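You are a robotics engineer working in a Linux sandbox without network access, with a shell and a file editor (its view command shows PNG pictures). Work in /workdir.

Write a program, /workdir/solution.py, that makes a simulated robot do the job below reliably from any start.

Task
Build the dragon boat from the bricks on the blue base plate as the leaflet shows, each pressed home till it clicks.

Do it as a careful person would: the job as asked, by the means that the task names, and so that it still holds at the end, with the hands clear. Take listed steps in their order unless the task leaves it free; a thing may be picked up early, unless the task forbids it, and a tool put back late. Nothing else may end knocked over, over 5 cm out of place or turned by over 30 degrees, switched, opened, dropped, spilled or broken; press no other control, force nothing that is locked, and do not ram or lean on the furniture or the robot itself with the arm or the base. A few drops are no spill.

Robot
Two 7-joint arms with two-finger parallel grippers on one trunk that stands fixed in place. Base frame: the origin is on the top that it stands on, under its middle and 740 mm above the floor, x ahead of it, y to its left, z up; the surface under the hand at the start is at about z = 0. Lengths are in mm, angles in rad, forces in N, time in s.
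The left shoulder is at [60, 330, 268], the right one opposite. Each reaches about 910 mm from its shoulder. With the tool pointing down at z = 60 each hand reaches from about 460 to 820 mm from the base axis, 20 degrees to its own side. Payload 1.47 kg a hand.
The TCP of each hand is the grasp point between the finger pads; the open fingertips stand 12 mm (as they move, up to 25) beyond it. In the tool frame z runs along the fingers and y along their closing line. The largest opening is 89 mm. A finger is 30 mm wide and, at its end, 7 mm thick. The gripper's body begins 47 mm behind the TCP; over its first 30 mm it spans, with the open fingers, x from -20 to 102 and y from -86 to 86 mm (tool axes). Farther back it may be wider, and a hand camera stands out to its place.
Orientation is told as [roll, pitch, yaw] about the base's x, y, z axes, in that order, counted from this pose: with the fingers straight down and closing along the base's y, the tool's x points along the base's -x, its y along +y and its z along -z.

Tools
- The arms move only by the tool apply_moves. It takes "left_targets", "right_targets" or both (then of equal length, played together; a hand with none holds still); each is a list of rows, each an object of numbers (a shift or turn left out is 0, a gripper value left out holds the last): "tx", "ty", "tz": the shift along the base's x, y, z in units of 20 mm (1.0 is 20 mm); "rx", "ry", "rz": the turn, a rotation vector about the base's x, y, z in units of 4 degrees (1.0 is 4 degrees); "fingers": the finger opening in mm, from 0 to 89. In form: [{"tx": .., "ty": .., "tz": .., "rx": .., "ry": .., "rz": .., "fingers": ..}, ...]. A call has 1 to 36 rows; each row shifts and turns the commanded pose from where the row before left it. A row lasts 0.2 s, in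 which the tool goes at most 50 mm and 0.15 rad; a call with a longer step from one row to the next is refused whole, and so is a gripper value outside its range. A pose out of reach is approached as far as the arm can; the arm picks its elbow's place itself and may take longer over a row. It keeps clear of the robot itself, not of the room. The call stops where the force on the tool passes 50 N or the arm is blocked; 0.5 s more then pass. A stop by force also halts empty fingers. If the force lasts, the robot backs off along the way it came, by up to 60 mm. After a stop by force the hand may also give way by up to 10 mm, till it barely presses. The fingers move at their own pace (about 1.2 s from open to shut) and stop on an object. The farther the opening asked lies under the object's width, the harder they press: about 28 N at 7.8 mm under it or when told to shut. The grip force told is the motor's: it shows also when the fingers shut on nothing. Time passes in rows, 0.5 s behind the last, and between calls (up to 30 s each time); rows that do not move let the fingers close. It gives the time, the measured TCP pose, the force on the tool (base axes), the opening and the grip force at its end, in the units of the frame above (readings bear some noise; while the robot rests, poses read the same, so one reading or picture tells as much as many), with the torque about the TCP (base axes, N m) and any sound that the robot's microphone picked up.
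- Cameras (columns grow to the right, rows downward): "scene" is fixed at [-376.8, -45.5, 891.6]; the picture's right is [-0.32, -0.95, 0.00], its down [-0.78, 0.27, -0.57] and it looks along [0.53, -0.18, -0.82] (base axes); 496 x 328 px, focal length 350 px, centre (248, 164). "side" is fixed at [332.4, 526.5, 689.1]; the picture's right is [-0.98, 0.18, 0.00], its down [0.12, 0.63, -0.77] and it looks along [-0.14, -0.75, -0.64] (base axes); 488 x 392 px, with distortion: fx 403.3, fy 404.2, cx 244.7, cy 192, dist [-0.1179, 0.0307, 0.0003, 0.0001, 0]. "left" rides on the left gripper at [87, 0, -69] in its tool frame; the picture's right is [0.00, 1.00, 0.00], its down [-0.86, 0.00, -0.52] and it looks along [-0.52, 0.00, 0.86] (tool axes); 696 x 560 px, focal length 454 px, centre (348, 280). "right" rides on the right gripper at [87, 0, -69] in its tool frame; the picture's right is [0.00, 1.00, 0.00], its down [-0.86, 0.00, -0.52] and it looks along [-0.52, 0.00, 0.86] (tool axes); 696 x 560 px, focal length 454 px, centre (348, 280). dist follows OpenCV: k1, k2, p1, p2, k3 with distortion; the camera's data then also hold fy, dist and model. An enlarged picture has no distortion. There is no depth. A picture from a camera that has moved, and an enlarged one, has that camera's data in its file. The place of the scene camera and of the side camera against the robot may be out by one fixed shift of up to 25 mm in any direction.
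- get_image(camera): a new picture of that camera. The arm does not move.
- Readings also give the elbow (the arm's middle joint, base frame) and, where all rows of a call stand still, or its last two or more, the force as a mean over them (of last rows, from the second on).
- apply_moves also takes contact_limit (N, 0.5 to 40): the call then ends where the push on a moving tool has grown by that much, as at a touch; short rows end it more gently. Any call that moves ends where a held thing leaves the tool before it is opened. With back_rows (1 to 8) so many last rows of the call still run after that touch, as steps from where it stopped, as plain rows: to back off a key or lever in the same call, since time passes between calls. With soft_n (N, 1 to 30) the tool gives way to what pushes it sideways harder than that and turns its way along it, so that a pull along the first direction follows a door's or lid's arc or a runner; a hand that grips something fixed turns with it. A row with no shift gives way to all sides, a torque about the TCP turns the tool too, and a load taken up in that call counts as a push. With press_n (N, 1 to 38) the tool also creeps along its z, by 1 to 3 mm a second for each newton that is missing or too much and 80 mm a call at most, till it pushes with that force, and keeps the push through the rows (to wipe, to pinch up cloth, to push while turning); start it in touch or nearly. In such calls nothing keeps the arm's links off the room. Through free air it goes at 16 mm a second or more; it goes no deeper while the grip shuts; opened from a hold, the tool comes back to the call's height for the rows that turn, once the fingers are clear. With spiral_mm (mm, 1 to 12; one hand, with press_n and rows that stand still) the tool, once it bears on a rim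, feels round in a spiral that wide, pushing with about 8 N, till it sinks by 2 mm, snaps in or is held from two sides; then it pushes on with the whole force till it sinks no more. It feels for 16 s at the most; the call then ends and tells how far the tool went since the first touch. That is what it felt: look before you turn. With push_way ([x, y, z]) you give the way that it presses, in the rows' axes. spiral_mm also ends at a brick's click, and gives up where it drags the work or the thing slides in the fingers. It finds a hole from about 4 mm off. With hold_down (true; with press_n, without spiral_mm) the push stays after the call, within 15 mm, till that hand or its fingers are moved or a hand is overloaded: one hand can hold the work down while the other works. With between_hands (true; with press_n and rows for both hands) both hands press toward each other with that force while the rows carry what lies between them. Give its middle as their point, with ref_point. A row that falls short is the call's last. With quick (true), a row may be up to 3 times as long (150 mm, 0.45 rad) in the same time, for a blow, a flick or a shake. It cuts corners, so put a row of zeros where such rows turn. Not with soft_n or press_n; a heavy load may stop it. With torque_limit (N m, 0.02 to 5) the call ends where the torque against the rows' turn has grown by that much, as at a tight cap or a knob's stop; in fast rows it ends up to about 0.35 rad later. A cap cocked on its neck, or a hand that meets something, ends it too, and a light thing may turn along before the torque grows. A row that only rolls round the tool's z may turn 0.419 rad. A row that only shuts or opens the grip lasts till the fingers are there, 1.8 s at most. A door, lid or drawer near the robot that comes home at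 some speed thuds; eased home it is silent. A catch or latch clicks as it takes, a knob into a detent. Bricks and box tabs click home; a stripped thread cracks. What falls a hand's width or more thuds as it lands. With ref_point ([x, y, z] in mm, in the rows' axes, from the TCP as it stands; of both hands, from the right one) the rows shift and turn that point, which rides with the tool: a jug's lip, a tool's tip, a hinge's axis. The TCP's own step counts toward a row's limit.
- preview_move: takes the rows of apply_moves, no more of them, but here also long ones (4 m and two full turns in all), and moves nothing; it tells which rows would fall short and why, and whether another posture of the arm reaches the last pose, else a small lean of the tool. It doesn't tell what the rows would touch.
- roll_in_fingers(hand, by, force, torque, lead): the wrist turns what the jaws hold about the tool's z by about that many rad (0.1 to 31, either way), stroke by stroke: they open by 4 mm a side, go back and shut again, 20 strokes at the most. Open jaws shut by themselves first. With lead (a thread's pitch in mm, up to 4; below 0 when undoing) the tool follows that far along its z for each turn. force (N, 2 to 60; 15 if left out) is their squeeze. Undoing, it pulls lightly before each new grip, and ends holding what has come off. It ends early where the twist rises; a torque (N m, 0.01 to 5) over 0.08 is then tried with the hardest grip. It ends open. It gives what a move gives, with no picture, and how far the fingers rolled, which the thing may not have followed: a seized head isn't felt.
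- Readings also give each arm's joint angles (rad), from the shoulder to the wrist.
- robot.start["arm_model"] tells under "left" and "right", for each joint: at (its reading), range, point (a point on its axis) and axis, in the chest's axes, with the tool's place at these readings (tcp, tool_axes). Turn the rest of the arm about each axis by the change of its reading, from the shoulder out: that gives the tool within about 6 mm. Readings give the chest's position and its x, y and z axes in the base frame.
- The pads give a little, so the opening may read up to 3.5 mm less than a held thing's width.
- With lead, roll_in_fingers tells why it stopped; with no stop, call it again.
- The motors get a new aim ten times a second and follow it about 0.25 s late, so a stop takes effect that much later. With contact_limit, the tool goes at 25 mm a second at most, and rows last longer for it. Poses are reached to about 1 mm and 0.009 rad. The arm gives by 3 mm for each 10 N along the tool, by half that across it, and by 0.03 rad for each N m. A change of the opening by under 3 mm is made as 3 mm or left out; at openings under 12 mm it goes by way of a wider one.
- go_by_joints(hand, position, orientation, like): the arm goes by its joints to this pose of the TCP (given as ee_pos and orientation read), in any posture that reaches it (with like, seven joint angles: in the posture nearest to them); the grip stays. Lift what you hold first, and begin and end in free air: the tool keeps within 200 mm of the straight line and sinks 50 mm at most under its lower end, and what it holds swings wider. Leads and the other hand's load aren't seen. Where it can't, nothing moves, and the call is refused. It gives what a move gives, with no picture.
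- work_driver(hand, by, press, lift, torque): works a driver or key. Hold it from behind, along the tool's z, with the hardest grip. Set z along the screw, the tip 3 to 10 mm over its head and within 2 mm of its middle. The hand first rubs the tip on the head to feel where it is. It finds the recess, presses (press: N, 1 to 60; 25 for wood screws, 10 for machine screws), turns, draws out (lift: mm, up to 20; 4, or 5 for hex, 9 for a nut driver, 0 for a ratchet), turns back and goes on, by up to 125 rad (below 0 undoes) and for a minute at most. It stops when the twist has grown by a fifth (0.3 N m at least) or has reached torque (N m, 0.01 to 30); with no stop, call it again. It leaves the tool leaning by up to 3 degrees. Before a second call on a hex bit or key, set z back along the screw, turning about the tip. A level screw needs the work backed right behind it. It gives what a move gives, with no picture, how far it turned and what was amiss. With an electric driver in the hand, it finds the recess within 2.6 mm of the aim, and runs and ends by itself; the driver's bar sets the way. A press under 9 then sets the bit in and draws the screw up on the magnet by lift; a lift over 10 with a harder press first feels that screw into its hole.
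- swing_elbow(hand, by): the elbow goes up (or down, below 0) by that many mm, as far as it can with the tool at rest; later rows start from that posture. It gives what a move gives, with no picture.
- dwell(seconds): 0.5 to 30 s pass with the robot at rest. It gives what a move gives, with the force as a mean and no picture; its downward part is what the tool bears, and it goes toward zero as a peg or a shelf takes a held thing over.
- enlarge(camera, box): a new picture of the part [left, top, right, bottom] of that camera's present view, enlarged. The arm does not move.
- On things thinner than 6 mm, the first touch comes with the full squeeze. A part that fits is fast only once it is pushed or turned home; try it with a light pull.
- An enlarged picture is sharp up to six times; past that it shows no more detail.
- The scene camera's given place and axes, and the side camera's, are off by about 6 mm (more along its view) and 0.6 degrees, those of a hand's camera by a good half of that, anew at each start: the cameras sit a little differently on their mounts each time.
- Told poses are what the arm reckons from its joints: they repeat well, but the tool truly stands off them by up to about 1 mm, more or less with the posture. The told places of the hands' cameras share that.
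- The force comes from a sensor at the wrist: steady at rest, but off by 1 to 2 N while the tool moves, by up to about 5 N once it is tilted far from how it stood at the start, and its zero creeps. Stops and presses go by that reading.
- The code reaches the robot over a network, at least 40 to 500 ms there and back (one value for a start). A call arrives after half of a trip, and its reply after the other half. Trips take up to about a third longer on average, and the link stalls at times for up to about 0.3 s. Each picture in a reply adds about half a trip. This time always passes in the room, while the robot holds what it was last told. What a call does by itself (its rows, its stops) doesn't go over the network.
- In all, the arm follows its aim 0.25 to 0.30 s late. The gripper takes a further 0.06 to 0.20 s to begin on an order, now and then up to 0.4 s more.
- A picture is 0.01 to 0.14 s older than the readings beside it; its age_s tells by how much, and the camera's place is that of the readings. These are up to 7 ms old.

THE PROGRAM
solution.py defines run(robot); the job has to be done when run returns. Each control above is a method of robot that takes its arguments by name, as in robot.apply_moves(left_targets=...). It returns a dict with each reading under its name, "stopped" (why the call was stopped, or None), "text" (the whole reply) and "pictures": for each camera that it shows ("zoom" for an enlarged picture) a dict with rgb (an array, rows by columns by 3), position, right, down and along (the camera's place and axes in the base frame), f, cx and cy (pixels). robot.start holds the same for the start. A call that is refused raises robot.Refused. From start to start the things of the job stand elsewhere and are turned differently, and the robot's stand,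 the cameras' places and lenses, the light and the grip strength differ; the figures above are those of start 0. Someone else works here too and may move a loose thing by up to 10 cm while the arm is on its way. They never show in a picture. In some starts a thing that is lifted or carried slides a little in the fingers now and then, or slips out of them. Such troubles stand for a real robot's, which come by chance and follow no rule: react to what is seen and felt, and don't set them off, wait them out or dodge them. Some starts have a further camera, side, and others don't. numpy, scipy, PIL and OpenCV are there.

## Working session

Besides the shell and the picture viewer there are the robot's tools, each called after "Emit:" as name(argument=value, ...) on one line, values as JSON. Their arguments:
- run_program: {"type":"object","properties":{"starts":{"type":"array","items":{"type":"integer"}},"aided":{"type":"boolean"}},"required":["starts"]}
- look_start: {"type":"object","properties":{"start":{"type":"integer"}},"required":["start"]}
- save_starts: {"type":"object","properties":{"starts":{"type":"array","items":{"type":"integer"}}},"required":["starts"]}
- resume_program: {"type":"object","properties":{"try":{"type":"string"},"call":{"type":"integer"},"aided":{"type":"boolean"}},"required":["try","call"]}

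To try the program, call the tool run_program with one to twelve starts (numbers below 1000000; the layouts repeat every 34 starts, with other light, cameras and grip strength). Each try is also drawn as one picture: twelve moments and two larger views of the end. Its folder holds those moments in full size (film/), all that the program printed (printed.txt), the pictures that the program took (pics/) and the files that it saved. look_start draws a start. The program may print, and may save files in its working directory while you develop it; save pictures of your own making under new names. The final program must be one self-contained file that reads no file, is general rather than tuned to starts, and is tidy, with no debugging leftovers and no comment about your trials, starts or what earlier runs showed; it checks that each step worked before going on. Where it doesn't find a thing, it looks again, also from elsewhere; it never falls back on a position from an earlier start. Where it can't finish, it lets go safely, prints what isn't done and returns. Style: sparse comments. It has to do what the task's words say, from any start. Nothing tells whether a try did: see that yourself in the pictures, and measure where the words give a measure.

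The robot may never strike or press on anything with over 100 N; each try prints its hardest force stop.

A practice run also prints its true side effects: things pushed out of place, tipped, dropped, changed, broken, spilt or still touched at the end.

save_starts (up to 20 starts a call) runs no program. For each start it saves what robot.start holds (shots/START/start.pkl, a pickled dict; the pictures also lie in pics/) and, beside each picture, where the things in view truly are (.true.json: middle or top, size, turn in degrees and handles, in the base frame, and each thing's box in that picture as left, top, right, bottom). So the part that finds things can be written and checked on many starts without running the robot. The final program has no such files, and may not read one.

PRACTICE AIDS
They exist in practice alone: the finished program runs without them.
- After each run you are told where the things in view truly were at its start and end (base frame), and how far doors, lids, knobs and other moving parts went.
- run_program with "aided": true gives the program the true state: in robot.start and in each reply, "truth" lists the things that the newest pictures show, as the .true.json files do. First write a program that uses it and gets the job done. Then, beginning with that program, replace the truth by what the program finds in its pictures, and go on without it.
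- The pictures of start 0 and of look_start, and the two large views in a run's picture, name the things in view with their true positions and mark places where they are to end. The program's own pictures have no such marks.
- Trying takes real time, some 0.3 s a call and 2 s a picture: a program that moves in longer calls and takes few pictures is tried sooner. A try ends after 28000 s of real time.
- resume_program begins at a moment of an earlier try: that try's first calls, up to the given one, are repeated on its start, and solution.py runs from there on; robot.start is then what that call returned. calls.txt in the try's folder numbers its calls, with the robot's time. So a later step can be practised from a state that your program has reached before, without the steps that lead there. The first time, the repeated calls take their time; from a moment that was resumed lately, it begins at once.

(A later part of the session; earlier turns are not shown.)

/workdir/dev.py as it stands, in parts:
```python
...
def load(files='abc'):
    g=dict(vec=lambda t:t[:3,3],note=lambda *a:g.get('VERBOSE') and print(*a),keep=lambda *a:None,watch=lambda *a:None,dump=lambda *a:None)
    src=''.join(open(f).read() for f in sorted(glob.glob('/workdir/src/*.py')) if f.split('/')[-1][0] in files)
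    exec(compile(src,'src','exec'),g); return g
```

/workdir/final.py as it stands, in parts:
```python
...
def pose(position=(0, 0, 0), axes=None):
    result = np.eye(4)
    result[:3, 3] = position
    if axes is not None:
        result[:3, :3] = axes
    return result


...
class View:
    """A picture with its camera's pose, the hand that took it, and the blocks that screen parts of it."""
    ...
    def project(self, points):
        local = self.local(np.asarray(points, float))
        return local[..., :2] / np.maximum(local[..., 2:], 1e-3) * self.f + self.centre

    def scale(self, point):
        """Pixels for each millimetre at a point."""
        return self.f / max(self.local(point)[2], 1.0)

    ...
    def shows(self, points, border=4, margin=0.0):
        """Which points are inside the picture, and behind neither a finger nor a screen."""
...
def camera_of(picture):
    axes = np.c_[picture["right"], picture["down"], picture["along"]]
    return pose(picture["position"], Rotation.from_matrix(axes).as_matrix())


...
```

View /workdir/pages_all.png

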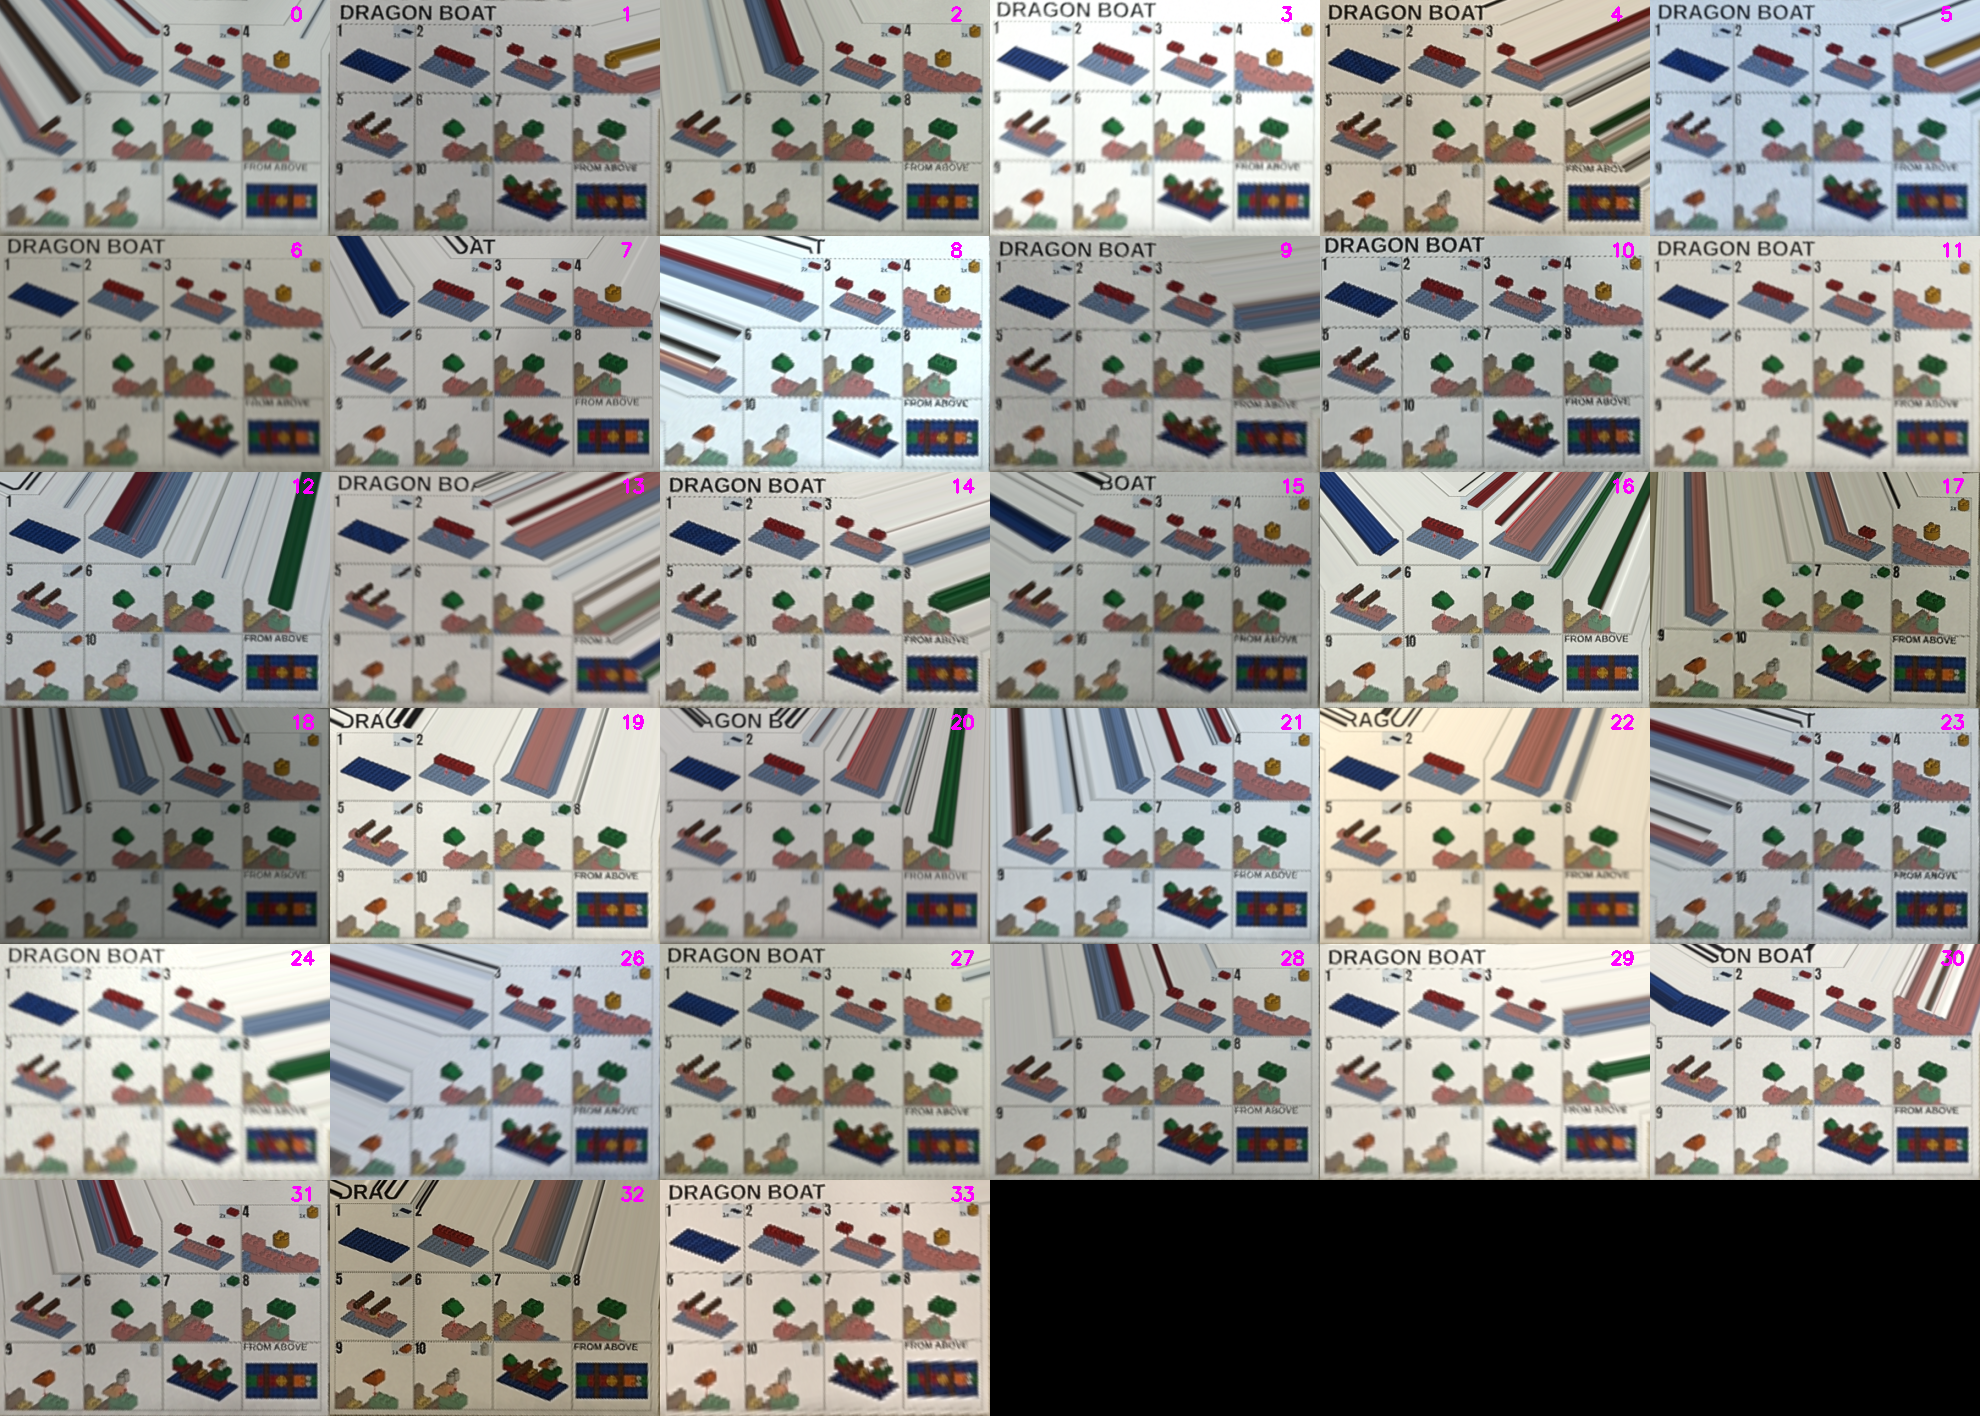

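View /workdir/page_ref.png

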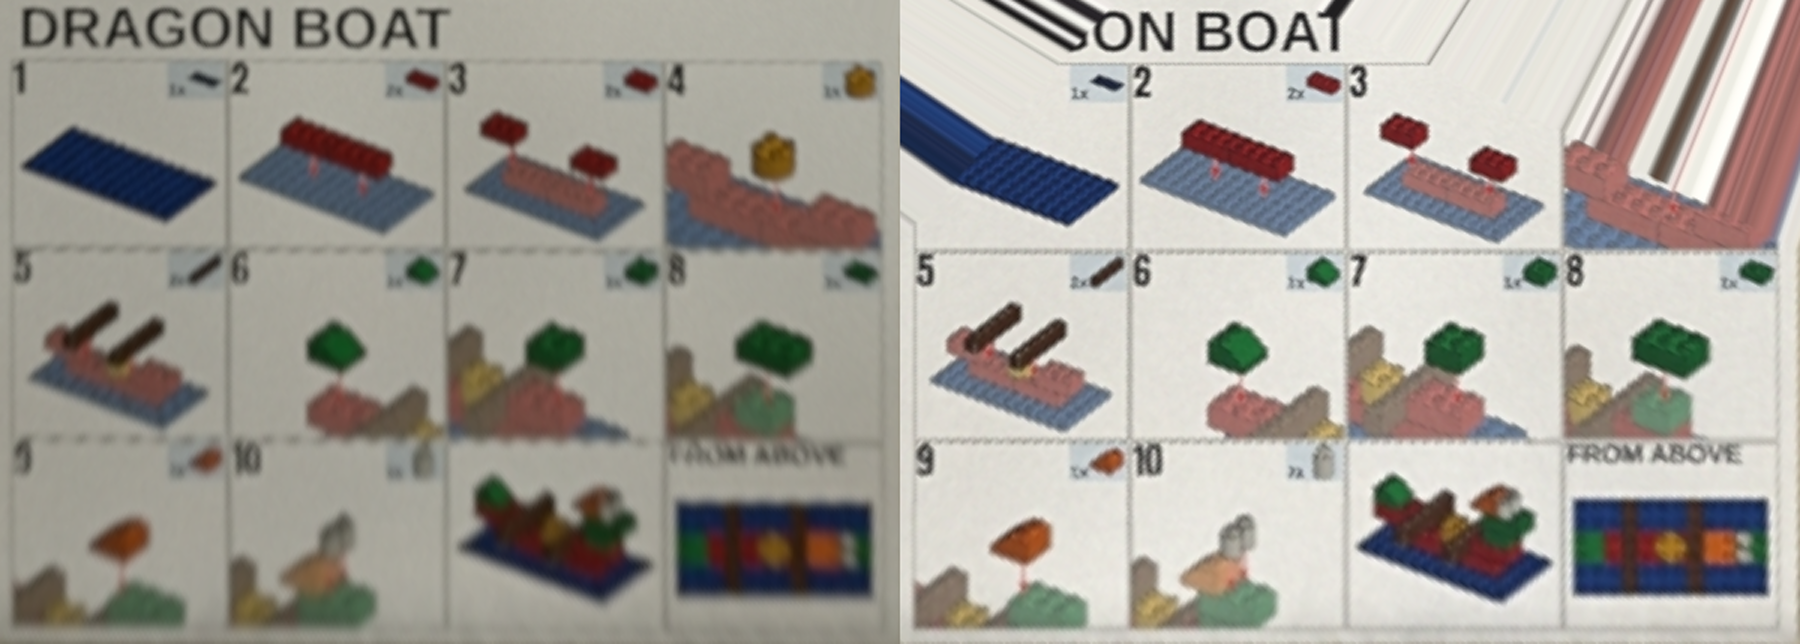

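Emit:
run_program(starts=[206,207,208,209,210,211,212,213,214,215,216,217])

```text
start 206: the program ran to its end; ended at 1022 s after 871 calls; force stops 0; side effects: none; picture: runs/048_start206/film.png
truly, at the start (base frame, mm): blue base plate middle [327.0, -247.0, 5.0], turned -131.0 degrees; red two-by-four brick middle [203.0, -17.0, 12.0], turned 180.0 degrees; red two-by-four brick middle [-16.0, 176.0, 12.0], turned 127.0 degrees; red two-by-three brick middle [665.0, -440.0, 12.0], turned 38.0 degrees; red two-by-three brick middle [-44.0, -171.0, 12.0], turned -53.0 degrees; yellow round brick middle [517.0, -631.0, 12.0], turned 75.0 degrees; brown one-by-six brick middle [299.0, -59.0, 12.0], turned 136.0 degrees; brown one-by-six brick middle [246.0, -134.0, 12.0], turned 17.0 degrees; green two-by-two sloped brick middle [512.0, -492.0, 12.0], turned -24.0 degrees; green two-by-two brick middle [486.0, -202.0, 12.0], turned 131.0 degrees; green two-by-three brick middle [528.0, -338.0, 12.0], turned 115.0 degrees; orange two-by-two sloped brick middle [384.0, -340.0, 12.0], turned 63.0 degrees; white round brick middle [33.0, -102.0, 12.0], turned -141.0 degrees; white round brick middle [159.0, -286.0, 12.0], turned 83.0 degrees; leaflet middle [511.0, -8.0, 133.0], turned -50.0 degrees
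truly, at the end (base frame, mm): blue base plate middle [321.0, -243.0, 5.0], turned -131.0 degrees; red two-by-four brick middle [300.0, -267.0, 18.0], turned 49.0 degrees; red two-by-four brick middle [342.0, -219.0, 18.0], turned -131.0 degrees; red two-by-three brick middle [273.0, -297.0, 37.0], turned 49.0 degrees; red two-by-three brick middle [358.0, -201.0, 37.0], turned -131.0 degrees; yellow round brick middle [321.0, -243.0, 37.0], turned -131.0 degrees; brown one-by-six brick middle [294.0, -273.0, 37.0], turned -41.0 degrees; brown one-by-six brick middle [337.0, -225.0, 37.0], turned 139.0 degrees; green two-by-two sloped brick middle [268.0, -303.0, 56.0], turned 49.0 degrees; green two-by-two brick middle [363.0, -195.0, 57.0], turned -41.0 degrees; green two-by-three brick middle [368.0, -189.0, 76.0], turned -131.0 degrees; orange two-by-two sloped brick middle [353.0, -207.0, 95.0], turned -131.0 degrees; white round brick middle [374.0, -194.0, 95.0], turned 97.0 degrees; white round brick middle [362.0, -184.0, 95.0], turned -58.0 degrees
After 3 bricks: the brick slipped out of the fingers.
After 3 bricks: the robot refused a move: it found no way there; nothing moved.
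After 4 bricks: the fingers did not get the brick.
The dragon boat is built: all bricks have clicked home.

start 207: the program ran to its end; ended at 1079 s after 812 calls; force stops 0; side effects: none; picture: runs/048_start207/film.png
truly, at the start (base frame, mm): blue base plate middle [248.0, -290.0, 5.0], turned 179.0 degrees; red two-by-four brick middle [340.0, -124.0, 12.0], turned 153.0 degrees; red two-by-four brick middle [345.0, -61.0, 12.0], turned -5.0 degrees; red two-by-three brick middle [249.0, -430.0, 12.0], turned -28.0 degrees; red two-by-three brick middle [382.0, 195.0, 12.0], turned -137.0 degrees; yellow round brick middle [74.0, -455.0, 12.0], turned -110.0 degrees; brown one-by-six brick middle [156.0, -658.0, 12.0], turned -125.0 degrees; brown one-by-six brick middle [212.0, 181.0, 12.0], turned -13.0 degrees; green two-by-two sloped brick middle [516.0, -604.0, 12.0], turned -58.0 degrees; green two-by-two brick middle [340.0, -506.0, 12.0], turned 105.0 degrees; green two-by-three brick middle [262.0, -650.0, 12.0], turned -91.0 degrees; orange two-by-two sloped brick middle [393.0, -234.0, 12.0], turned 87.0 degrees; white round brick middle [179.0, -108.0, 12.0], turned 71.0 degrees; white round brick middle [255.0, -38.0, 12.0], turned -61.0 degrees; leaflet middle [558.0, -260.0, 133.0], turned -89.0 degrees
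truly, at the end (base frame, mm): blue base plate middle [274.0, -287.0, 5.0], turned 161.0 degrees; red two-by-four brick middle [304.0, -297.0, 18.0], turned 161.0 degrees; red two-by-four brick middle [244.0, -277.0, 18.0], turned 161.0 degrees; red two-by-three brick middle [221.0, -269.0, 37.0], turned -19.0 degrees; red two-by-three brick middle [342.0, -310.0, 37.0], turned -19.0 degrees; yellow round brick middle [274.0, -287.0, 37.0], turned -19.0 degrees; brown one-by-six brick middle [312.0, -300.0, 37.0], turned 71.0 degrees; brown one-by-six brick middle [251.0, -279.0, 37.0], turned 71.0 degrees; green two-by-two sloped brick middle [350.0, -313.0, 57.0], turned 161.0 degrees; green two-by-two brick middle [214.0, -266.0, 57.0], turned 161.0 degrees; green two-by-three brick middle [206.0, -264.0, 76.0], turned -19.0 degrees; orange two-by-two sloped brick middle [229.0, -272.0, 95.0], turned -19.0 degrees; white round brick middle [203.0, -271.0, 95.0], turned 45.0 degrees; white round brick middle [209.0, -256.0, 95.0], turned -133.0 degrees
After 6 bricks: the fingers did not get the brick.
The dragon boat is built: all bricks have clicked home.

start 208: the program ran to its end; ended at 1324 s after 899 calls; force stops 0; side effects: none; picture: runs/048_start208/film.png
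truly, at the start (base frame, mm): blue base plate middle [328.0, 37.0, 5.0], turned -125.0 degrees; red two-by-four brick middle [377.0, 406.0, 12.0], turned 173.0 degrees; red two-by-four brick middle [379.0, 285.0, 12.0], turned -33.0 degrees; red two-by-three brick middle [243.0, -142.0, 12.0], turned 82.0 degrees; red two-by-three brick middle [298.0, 196.0, 12.0], turned -101.0 degrees; yellow round brick middle [69.0, 50.0, 12.0], turned 169.0 degrees; brown one-by-six brick middle [219.0, -261.0, 12.0], turned 133.0 degrees; brown one-by-six brick middle [210.0, 278.0, 12.0], turned -71.0 degrees; green two-by-two sloped brick middle [401.0, -116.0, 12.0], turned 100.0 degrees; green two-by-two brick middle [315.0, -206.0, 12.0], turned 34.0 degrees; green two-by-three brick middle [85.0, -113.0, 12.0], turned 175.0 degrees; orange two-by-two sloped brick middle [44.0, -167.0, 12.0], turned -162.0 degrees; white round brick middle [215.0, 356.0, 12.0], turned 157.0 degrees; white round brick middle [251.0, 192.0, 12.0], turned 28.0 degrees; leaflet middle [546.0, 35.0, 133.0], turned -93.0 degrees
truly, at the end (base frame, mm): blue base plate middle [326.0, 37.0, 5.0], turned -123.0 degrees; red two-by-four brick middle [308.0, 10.0, 18.0], turned 57.0 degrees; red two-by-four brick middle [343.0, 63.0, 18.0], turned -123.0 degrees; red two-by-three brick middle [365.0, 97.0, 37.0], turned -123.0 degrees; red two-by-three brick middle [295.0, -10.0, 37.0], turned -123.0 degrees; yellow round brick middle [326.0, 37.0, 37.0], turned -123.0 degrees; brown one-by-six brick middle [348.0, 70.0, 37.0], turned 147.0 degrees; brown one-by-six brick middle [313.0, 16.0, 37.0], turned 147.0 degrees; green two-by-two sloped brick middle [370.0, 104.0, 56.0], turned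 -123.0 degrees; green two-by-two brick middle [291.0, -17.0, 57.0], turned -33.0 degrees; green two-by-three brick middle [286.0, -24.0, 76.0], turned 57.0 degrees; orange two-by-two sloped brick middle [299.0, -4.0, 95.0], turned 57.0 degrees; white round brick middle [293.0, -28.0, 95.0], turned 128.0 degrees; white round brick middle [280.0, -19.0, 95.0], turned -69.0 degrees
After 9 bricks: the fingers met something on the way down.
The dragon boat is built: all bricks have clicked home.

start 209: the program ran to its end; ended at 901 s after 752 calls; force stops 0; side effects: none; picture: runs/048_start209/film.png
truly, at the start (base frame, mm): blue base plate middle [289.0, 0.0, 5.0], turned -97.0 degrees; red two-by-four brick middle [185.0, 454.0, 12.0], turned -119.0 degrees; red two-by-four brick middle [381.0, 610.0, 12.0], turned -100.0 degrees; red two-by-three brick middle [360.0, 170.0, 12.0], turned -61.0 degrees; red two-by-three brick middle [113.0, 535.0, 12.0], turned -94.0 degrees; yellow round brick middle [57.0, -92.0, 12.0], turned -109.0 degrees; brown one-by-six brick middle [224.0, -313.0, 12.0], turned 159.0 degrees; brown one-by-six brick middle [237.0, 252.0, 12.0], turned -74.0 degrees; green two-by-two sloped brick middle [393.0, -68.0, 12.0], turned -161.0 degrees; green two-by-two brick middle [221.0, -237.0, 12.0], turned 12.0 degrees; green two-by-three brick middle [206.0, -155.0, 12.0], turned 110.0 degrees; orange two-by-two sloped brick middle [153.0, 20.0, 12.0], turned 136.0 degrees; white round brick middle [289.0, 267.0, 12.0], turned 96.0 degrees; white round brick middle [205.0, 542.0, 12.0], turned -151.0 degrees; leaflet middle [547.0, 125.0, 133.0], turned -92.0 degrees
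truly, at the end (base frame, mm): blue base plate middle [280.0, 3.0, 5.0], turned -96.0 degrees; red two-by-four brick middle [283.0, 35.0, 18.0], turned 84.0 degrees; red two-by-four brick middle [276.0, -29.0, 18.0], turned 84.0 degrees; red two-by-three brick middle [272.0, -69.0, 37.0], turned -96.0 degrees; red two-by-three brick middle [286.0, 59.0, 37.0], turned 84.0 degrees; yellow round brick middle [280.0, 3.0, 37.0], turned 84.0 degrees; brown one-by-six brick middle [282.0, 27.0, 37.0], turned -6.0 degrees; brown one-by-six brick middle [275.0, -37.0, 37.0], turned -6.0 degrees; green two-by-two sloped brick middle [271.0, -77.0, 56.0], turned 84.0 degrees; green two-by-two brick middle [286.0, 67.0, 57.0], turned 84.0 degrees; green two-by-three brick middle [287.0, 75.0, 76.0], turned -96.0 degrees; orange two-by-two sloped brick middle [285.0, 51.0, 95.0], turned -96.0 degrees; white round brick middle [295.0, 74.0, 95.0], turned -106.0 degrees; white round brick middle [279.0, 76.0, 95.0], turned -25.0 degrees
After 2 bricks: the fingers did not get the brick.
The dragon boat is built: all bricks have clicked home.

start 210: the program ran to its end; ended at 893 s after 724 calls; force stops 0; side effects: none; picture: runs/048_start210/film.png
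truly, at the start (base frame, mm): blue base plate middle [287.0, 25.0, 5.0], turned -89.0 degrees; red two-by-four brick middle [134.0, 100.0, 12.0], turned -145.0 degrees; red two-by-four brick middle [273.0, 251.0, 12.0], turned -100.0 degrees; red two-by-three brick middle [319.0, -152.0, 12.0], turned 121.0 degrees; red two-by-three brick middle [175.0, 408.0, 12.0], turned 84.0 degrees; yellow round brick middle [352.0, -251.0, 12.0], turned -23.0 degrees; brown one-by-six brick middle [153.0, -155.0, 12.0], turned -54.0 degrees; brown one-by-six brick middle [244.0, 183.0, 12.0], turned -1.0 degrees; green two-by-two sloped brick middle [325.0, -322.0, 12.0], turned 135.0 degrees; green two-by-two brick middle [226.0, -302.0, 12.0], turned 128.0 degrees; green two-by-three brick middle [232.0, -199.0, 12.0], turned -18.0 degrees; orange two-by-two sloped brick middle [177.0, -422.0, 12.0], turned -153.0 degrees; white round brick middle [334.0, 191.0, 12.0], turned -92.0 degrees; white round brick middle [199.0, 145.0, 12.0], turned -84.0 degrees; leaflet middle [537.0, -17.0, 133.0], turned -89.0 degrees
truly, at the end (base frame, mm): blue base plate middle [283.0, 25.0, 5.0], turned -89.0 degrees; red two-by-four brick middle [282.0, 57.0, 18.0], turned -89.0 degrees; red two-by-four brick middle [284.0, -7.0, 18.0], turned -89.0 degrees; red two-by-three brick middle [281.0, 97.0, 37.0], turned -89.0 degrees; red two-by-three brick middle [284.0, -31.0, 37.0], turned 91.0 degrees; yellow round brick middle [283.0, 25.0, 37.0], turned 1.0 degrees; brown one-by-six brick middle [284.0, 1.0, 37.0], turned -179.0 degrees; brown one-by-six brick middle [282.0, 65.0, 37.0], turned 1.0 degrees; green two-by-two sloped brick middle [281.0, 105.0, 57.0], turned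 -89.0 degrees; green two-by-two brick middle [285.0, -39.0, 57.0], turned 91.0 degrees; green two-by-three brick middle [285.0, -47.0, 76.0], turned 91.0 degrees; orange two-by-two sloped brick middle [284.0, -24.0, 95.0], turned 91.0 degrees; white round brick middle [277.0, -48.0, 95.0], turned 175.0 degrees; white round brick middle [293.0, -47.0, 95.0], turned -48.0 degrees
The dragon boat is built: all bricks have clicked home.

start 211: the simulator could not run this start; take another

start 212: the program ran to its end; ended at 1235 s after 809 calls; force stops 0; side effects: none; picture: runs/048_start212/film.png
truly, at the start (base frame, mm): blue base plate middle [355.0, -21.0, 5.0], turned 126.0 degrees; red two-by-four brick middle [352.0, 209.0, 12.0], turned 152.0 degrees; red two-by-four brick middle [114.0, 236.0, 12.0], turned -146.0 degrees; red two-by-three brick middle [526.0, -333.0, 12.0], turned -178.0 degrees; red two-by-three brick middle [182.0, 157.0, 12.0], turned 70.0 degrees; yellow round brick middle [208.0, -283.0, 12.0], turned -158.0 degrees; brown one-by-six brick middle [268.0, -528.0, 12.0], turned -143.0 degrees; brown one-by-six brick middle [122.0, -46.0, 12.0], turned -10.0 degrees; green two-by-two sloped brick middle [213.0, -407.0, 12.0], turned 68.0 degrees; green two-by-two brick middle [218.0, -82.0, 12.0], turned 127.0 degrees; green two-by-three brick middle [274.0, -275.0, 12.0], turned -61.0 degrees; orange two-by-two sloped brick middle [157.0, 6.0, 12.0], turned -78.0 degrees; white round brick middle [392.0, 136.0, 12.0], turned -82.0 degrees; white round brick middle [222.0, 257.0, 12.0], turned -21.0 degrees; leaflet middle [586.0, -58.0, 133.0], turned -90.0 degrees
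truly, at the end (base frame, mm): blue base plate middle [351.0, -23.0, 5.0], turned 126.0 degrees; red two-by-four brick middle [370.0, -49.0, 18.0], turned 126.0 degrees; red two-by-four brick middle [332.0, 3.0, 18.0], turned 126.0 degrees; red two-by-three brick middle [394.0, -81.0, 37.0], turned -54.0 degrees; red two-by-three brick middle [318.0, 22.0, 37.0], turned 126.0 degrees; yellow round brick middle [351.0, -23.0, 37.0], turned 126.0 degrees; brown one-by-six brick middle [375.0, -55.0, 37.0], turned 36.0 degrees; brown one-by-six brick middle [337.0, -4.0, 37.0], turned 36.0 degrees; green two-by-two sloped brick middle [398.0, -88.0, 57.0], turned 126.0 degrees; green two-by-two brick middle [313.0, 28.0, 57.0], turned 36.0 degrees; green two-by-three brick middle [308.0, 35.0, 76.0], turned -54.0 degrees; orange two-by-two sloped brick middle [322.0, 15.0, 95.0], turned -54.0 degrees; white round brick middle [315.0, 39.0, 95.0], turned 174.0 degrees; white round brick middle [302.0, 30.0, 95.0], turned -165.0 degrees
After 11 bricks: the brick slipped out of the fingers.
The dragon boat is built: all bricks have clicked home.

start 213: the program ran to its end; ended at 1064 s after 853 calls; force stops 0; side effects: none; picture: runs/048_start213/film.png
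truly, at the start (base frame, mm): blue base plate middle [319.0, 118.0, 5.0], turned 94.0 degrees; red two-by-four brick middle [272.0, 375.0, 12.0], turned -112.0 degrees; red two-by-four brick middle [22.0, 473.0, 12.0], turned 86.0 degrees; red two-by-three brick middle [98.0, 61.0, 12.0], turned 110.0 degrees; red two-by-three brick middle [185.0, 292.0, 12.0], turned -113.0 degrees; yellow round brick middle [192.0, 218.0, 12.0], turned 139.0 degrees; brown one-by-six brick middle [177.0, -242.0, 12.0], turned 151.0 degrees; brown one-by-six brick middle [399.0, 179.0, 12.0], turned -92.0 degrees; green two-by-two sloped brick middle [106.0, -53.0, 12.0], turned 162.0 degrees; green two-by-two brick middle [195.0, -37.0, 12.0], turned -126.0 degrees; green two-by-three brick middle [276.0, -231.0, 12.0], turned -50.0 degrees; orange two-by-two sloped brick middle [346.0, -88.0, 12.0], turned 133.0 degrees; white round brick middle [373.0, 343.0, 12.0], turned 119.0 degrees; white round brick middle [243.0, 615.0, 12.0], turned -117.0 degrees; leaflet middle [555.0, 71.0, 133.0], turned -84.0 degrees
truly, at the end (base frame, mm): blue base plate middle [314.0, 117.0, 5.0], turned 95.0 degrees; red two-by-four brick middle [312.0, 149.0, 18.0], turned 95.0 degrees; red two-by-four brick middle [317.0, 86.0, 18.0], turned -86.0 degrees; red two-by-three brick middle [308.0, 189.0, 37.0], turned 95.0 degrees; red two-by-three brick middle [319.0, 62.0, 37.0], turned 95.0 degrees; yellow round brick middle [314.0, 117.0, 37.0], turned 95.0 degrees; brown one-by-six brick middle [316.0, 94.0, 37.0], turned 5.0 degrees; brown one-by-six brick middle [311.0, 157.0, 37.0], turned 4.0 degrees; green two-by-two sloped brick middle [308.0, 197.0, 56.0], turned -86.0 degrees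; green two-by-two brick middle [319.0, 54.0, 57.0], turned -175.0 degrees; green two-by-three brick middle [320.0, 46.0, 76.0], turned 95.0 degrees; orange two-by-two sloped brick middle [318.0, 70.0, 95.0], turned 95.0 degrees; white round brick middle [328.0, 46.0, 95.0], turned -156.0 degrees; white round brick middle [312.0, 45.0, 95.0], turned 8.0 degrees
After 11 bricks: the brick slipped out of the fingers.
After 12 bricks: the brick is not as it was seen before.
After 12 bricks: the brick slipped out of the fingers.
The dragon boat is built: all bricks have clicked home.

start 214: the program ran to its end; ended at 1066 s after 840 calls; force stops 1, the hardest at 50 N; side effects: none; picture: runs/048_start214/film.png
truly, at the start (base frame, mm): blue base plate middle [263.0, 217.0, 5.0], turned -124.0 degrees; red two-by-four brick middle [308.0, 426.0, 12.0], turned -27.0 degrees; red two-by-four brick middle [173.0, 378.0, 12.0], turned 162.0 degrees; red two-by-three brick middle [258.0, -193.0, 12.0], turned -83.0 degrees; red two-by-three brick middle [199.0, 532.0, 12.0], turned -172.0 degrees; yellow round brick middle [401.0, -244.0, 12.0], turned -123.0 degrees; brown one-by-six brick middle [86.0, -88.0, 12.0], turned -140.0 degrees; brown one-by-six brick middle [307.0, 585.0, 12.0], turned 92.0 degrees; green two-by-two sloped brick middle [183.0, -72.0, 12.0], turned -67.0 degrees; green two-by-two brick middle [357.0, -126.0, 12.0], turned -82.0 degrees; green two-by-three brick middle [201.0, 47.0, 12.0], turned 2.0 degrees; orange two-by-two sloped brick middle [130.0, 230.0, 12.0], turned -128.0 degrees; white round brick middle [125.0, 676.0, 12.0], turned 150.0 degrees; white round brick middle [59.0, 438.0, 12.0], turned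 -39.0 degrees; leaflet middle [513.0, 289.0, 133.0], turned -87.0 degrees
truly, at the end (base frame, mm): blue base plate middle [256.0, 219.0, 5.0], turned -126.0 degrees; red two-by-four brick middle [238.0, 193.0, 18.0], turned -126.0 degrees; red two-by-four brick middle [275.0, 245.0, 18.0], turned -126.0 degrees; red two-by-three brick middle [215.0, 161.0, 37.0], turned -126.0 degrees; red two-by-three brick middle [289.0, 265.0, 37.0], turned -126.0 degrees; yellow round brick middle [256.0, 219.0, 37.0], turned 54.0 degrees; brown one-by-six brick middle [270.0, 239.0, 37.0], turned 144.0 degrees; brown one-by-six brick middle [233.0, 187.0, 37.0], turned -36.0 degrees; green two-by-two sloped brick middle [210.0, 154.0, 57.0], turned 54.0 degrees; green two-by-two brick middle [294.0, 271.0, 57.0], turned 54.0 degrees; green two-by-three brick middle [298.0, 278.0, 76.0], turned 54.0 degrees; orange two-by-two sloped brick middle [284.0, 258.0, 95.0], turned -126.0 degrees; white round brick middle [305.0, 273.0, 95.0], turned 92.0 degrees; white round brick middle [292.0, 283.0, 95.0], turned -113.0 degrees
After 2 bricks: the hand was stopped.
After 3 bricks: the fingers did not get the brick.
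The dragon boat is built: all bricks have clicked home.

start 215: the program ran to its end; ended at 5156 s after 2946 calls; force stops 0; side effects: none; picture: runs/048_start215/film.png
truly, at the start (base frame, mm): blue base plate middle [337.0, 30.0, 5.0], turned -54.0 degrees; red two-by-four brick middle [166.0, 456.0, 12.0], turned -112.0 degrees; red two-by-four brick middle [326.0, 428.0, 12.0], turned -74.0 degrees; red two-by-three brick middle [213.0, 193.0, 12.0], turned 65.0 degrees; red two-by-three brick middle [428.0, 363.0, 12.0], turned -86.0 degrees; yellow round brick middle [277.0, 198.0, 12.0], turned -45.0 degrees; brown one-by-six brick middle [342.0, 256.0, 12.0], turned -2.0 degrees; brown one-by-six brick middle [350.0, 545.0, 12.0], turned 10.0 degrees; green two-by-two sloped brick middle [436.0, -154.0, 12.0], turned 7.0 degrees; green two-by-two brick middle [207.0, 122.0, 12.0], turned 96.0 degrees; green two-by-three brick middle [292.0, -223.0, 12.0], turned 5.0 degrees; orange two-by-two sloped brick middle [383.0, 190.0, 12.0], turned -119.0 degrees; white round brick middle [238.0, 327.0, 12.0], turned -60.0 degrees; white round brick middle [165.0, 536.0, 12.0], turned -39.0 degrees; leaflet middle [584.0, 250.0, 133.0], turned -90.0 degrees
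truly, at the end (base frame, mm): blue base plate middle [334.0, 29.0, 5.0], turned -54.0 degrees; red two-by-four brick middle [315.0, 55.0, 18.0], turned 126.0 degrees; red two-by-four brick middle [352.0, 3.0, 18.0], turned 126.0 degrees; red two-by-three brick middle [301.0, 74.0, 37.0], turned 126.0 degrees; red two-by-three brick middle [376.0, -30.0, 37.0], turned -54.0 degrees; yellow round brick middle [334.0, 29.0, 37.0], turned -145.0 degrees; brown one-by-six brick middle [320.0, 49.0, 37.0], turned 35.0 degrees; brown one-by-six brick middle [357.0, -4.0, 37.0], turned 35.0 degrees; green two-by-two sloped brick middle [380.0, -36.0, 57.0], turned 126.0 degrees; green two-by-two brick middle [297.0, 81.0, 57.0], turned 36.0 degrees; green two-by-three brick middle [292.0, 87.0, 76.0], turned -54.0 degrees; orange two-by-two sloped brick middle [306.0, 68.0, 95.0], turned -54.0 degrees; white round brick middle [474.0, 410.0, 8.0], turned -102.0 degrees; white round brick middle [298.0, 92.0, 95.0], turned -4.0 degrees
After 12 bricks: the brick slipped out of the fingers.
After 12 bricks: the brick is not to be seen.
After 12 bricks: the brick is not to be seen.
After 12 bricks: the brick is not to be seen.
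After 12 bricks: the brick is not to be seen.
After 12 bricks: the brick is not to be seen.
After 12 bricks: the brick is not to be seen.
After 12 bricks: the brick is not to be seen.
After 12 bricks: the brick is not to be seen.
After 12 bricks: the brick is not to be seen.
After 12 bricks: the brick is not to be seen.
After 12 bricks: the brick is not to be seen.
After 12 bricks: the brick is not to be seen.
After 12 bricks: the brick is not to be seen.
After 12 bricks: the brick is not to be seen.
After 12 bricks: the brick is not to be seen.
After 12 bricks: the brick is not to be seen.
After 12 bricks: the brick is not to be seen.
After 12 bricks: the brick is not to be seen.
After 12 bricks: the brick is not to be seen.
After 12 bricks: the brick is not to be seen.
After 12 bricks: the brick is not to be seen.
After 12 bricks: the brick is not to be seen.
After 12 bricks: the brick is not to be seen.
After 12 bricks: the brick is not to be seen.
After 12 bricks: the brick is not to be seen.
After 12 bricks: the brick is not to be seen.
After 12 bricks: the brick is not to be seen.
After 12 bricks: the brick is not to be seen.
After 12 bricks: the brick is not to be seen.
Not finished. Not set in: white round. Set in but not heard to click: 0.

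start 216: the program ran to its end; ended at 1575 s after 882 calls; force stops 0; side effects: none; picture: runs/048_start216/film.png
truly, at the start (base frame, mm): blue base plate middle [455.0, 166.0, 5.0], turned 58.0 degrees; red two-by-four brick middle [523.0, 515.0, 12.0], turned -11.0 degrees; red two-by-four brick middle [620.0, 332.0, 12.0], turned 162.0 degrees; red two-by-three brick middle [207.0, -116.0, 12.0], turned 54.0 degrees; red two-by-three brick middle [326.0, 222.0, 12.0], turned 103.0 degrees; yellow round brick middle [326.0, 61.0, 12.0], turned -118.0 degrees; brown one-by-six brick middle [167.0, -3.0, 12.0], turned 110.0 degrees; brown one-by-six brick middle [509.0, 325.0, 12.0], turned 114.0 degrees; green two-by-two sloped brick middle [130.0, -119.0, 12.0], turned 42.0 degrees; green two-by-two brick middle [21.0, 84.0, 12.0], turned -60.0 degrees; green two-by-three brick middle [256.0, 166.0, 12.0], turned 21.0 degrees; orange two-by-two sloped brick middle [149.0, 115.0, 12.0], turned -168.0 degrees; white round brick middle [491.0, 439.0, 12.0], turned -51.0 degrees; white round brick middle [582.0, 424.0, 12.0], turned 137.0 degrees; leaflet middle [590.0, -24.0, 133.0], turned -135.0 degrees
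truly, at the end (base frame, mm): blue base plate middle [449.0, 168.0, 5.0], turned 58.0 degrees; red two-by-four brick middle [466.0, 195.0, 18.0], turned 58.0 degrees; red two-by-four brick middle [432.0, 141.0, 18.0], turned 58.0 degrees; red two-by-three brick middle [479.0, 215.0, 37.0], turned 58.0 degrees; red two-by-three brick middle [410.0, 107.0, 37.0], turned 58.0 degrees; yellow round brick middle [449.0, 168.0, 37.0], turned -122.0 degrees; brown one-by-six brick middle [462.0, 188.0, 37.0], turned 148.0 degrees; brown one-by-six brick middle [427.0, 134.0, 37.0], turned 148.0 degrees; green two-by-two sloped brick middle [406.0, 100.0, 57.0], turned 58.0 degrees; green two-by-two brick middle [483.0, 222.0, 57.0], turned -122.0 degrees; green two-by-three brick middle [487.0, 229.0, 76.0], turned -122.0 degrees; orange two-by-two sloped brick middle [474.0, 209.0, 95.0], turned -122.0 degrees; white round brick middle [480.0, 233.0, 95.0], turned 108.0 degrees; white round brick middle [494.0, 225.0, 95.0], turned -72.0 degrees
After 3 bricks: the brick slipped out of the fingers.
After 6 bricks: the fingers did not get the brick.
After 11 bricks: the brick slipped out of the fingers.
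After 11 bricks: the brick slipped out of the fingers.
After 11 bricks: the brick is not as it was seen before.
The dragon boat is built: all bricks have clicked home.

start 217: the program ran to its end; ended at 1201 s after 802 calls; force stops 0; side effects: none; picture: runs/048_start217/film.png
truly, at the start (base frame, mm): blue base plate middle [304.0, 142.0, 5.0], turned 83.0 degrees; red two-by-four brick middle [196.0, -18.0, 12.0], turned 12.0 degrees; red two-by-four brick middle [202.0, 467.0, 12.0], turned 24.0 degrees; red two-by-three brick middle [357.0, -182.0, 12.0], turned 139.0 degrees; red two-by-three brick middle [402.0, -87.0, 12.0], turned 89.0 degrees; yellow round brick middle [520.0, -284.0, 12.0], turned -162.0 degrees; brown one-by-six brick middle [182.0, -256.0, 12.0], turned 155.0 degrees; brown one-by-six brick middle [356.0, 319.0, 12.0], turned -40.0 degrees; green two-by-two sloped brick middle [315.0, -56.0, 12.0], turned -7.0 degrees; green two-by-two brick middle [291.0, -344.0, 12.0], turned -171.0 degrees; green two-by-three brick middle [154.0, -378.0, 12.0], turned 120.0 degrees; orange two-by-two sloped brick middle [255.0, -121.0, 12.0], turned 52.0 degrees; white round brick middle [188.0, 343.0, 12.0], turned 85.0 degrees; white round brick middle [406.0, 236.0, 12.0], turned -122.0 degrees; leaflet middle [568.0, 13.0, 133.0], turned -95.0 degrees
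truly, at the end (base frame, mm): blue base plate middle [302.0, 140.0, 5.0], turned 83.0 degrees; red two-by-four brick middle [307.0, 172.0, 18.0], turned 83.0 degrees; red two-by-four brick middle [298.0, 109.0, 18.0], turned -97.0 degrees; red two-by-three brick middle [312.0, 212.0, 37.0], turned 83.0 degrees; red two-by-three brick middle [295.0, 85.0, 37.0], turned 83.0 degrees; yellow round brick middle [303.0, 140.0, 37.0], turned -7.0 degrees; brown one-by-six brick middle [299.0, 117.0, 37.0], turned 173.0 degrees; brown one-by-six brick middle [308.0, 180.0, 37.0], turned 173.0 degrees; green two-by-two sloped brick middle [313.0, 220.0, 57.0], turned -98.0 degrees; green two-by-two brick middle [294.0, 77.0, 57.0], turned 173.0 degrees; green two-by-three brick middle [293.0, 69.0, 76.0], turned -97.0 degrees; orange two-by-two sloped brick middle [296.0, 93.0, 95.0], turned 83.0 degrees; white round brick middle [301.0, 68.0, 95.0], turned -98.0 degrees; white round brick middle [285.0, 70.0, 95.0], turned 173.0 degrees
The dragon boat is built: all bricks have clicked home.
```

```bash
cd /workdir && cmp solution.py final.py && ls runs/048_start215/pics | wc -l && cat > t48.py <<'EOF'
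import glob, json, os, sys, numpy as np, cv2
from final import *
p = np.array([474, 410, 8.])
tiles = []
for f in sorted(glob.glob("runs/048_start215/pics/*.png"), key=lambda f: int(os.path.basename(f).split("_")[0])):
    n = int(os.path.basename(f).split("_")[0])
    if n < 780 or not os.path.exists(f[:-4] + ".json"): continue
    j = json.load(open(f[:-4] + ".json")); j["rgb"] = cv2.imread(f)[..., ::-1].copy()
    view = View(j, camera_of(j), pose((0, 0, 5000)), 89)
    if view.shows(p[None], 10)[0]:
        px = view.project(p); r = int(60 * view.scale(p))
        t = cv2.getRectSubPix(view.rgb, (2 * r, 2 * r), tuple(map(float, px)))
        t = cv2.resize(t, (200, 200), interpolation=cv2.INTER_CUBIC)
        cv2.putText(t, os.path.basename(f)[:-4], (2, 14), 0, 0.5, (255, 0, 255), 1); tiles.append(t)
print(len(tiles))
tiles = tiles[:24]; tiles += [0 * tiles[0]] * (24 - len(tiles))
cv2.imwrite("o.png", np.vstack([np.hstack(tiles[i:i + 6]) for i in range(0, 24, 6)])[..., ::-1])
EOF
python t48.py
```

```text
1874
243
```

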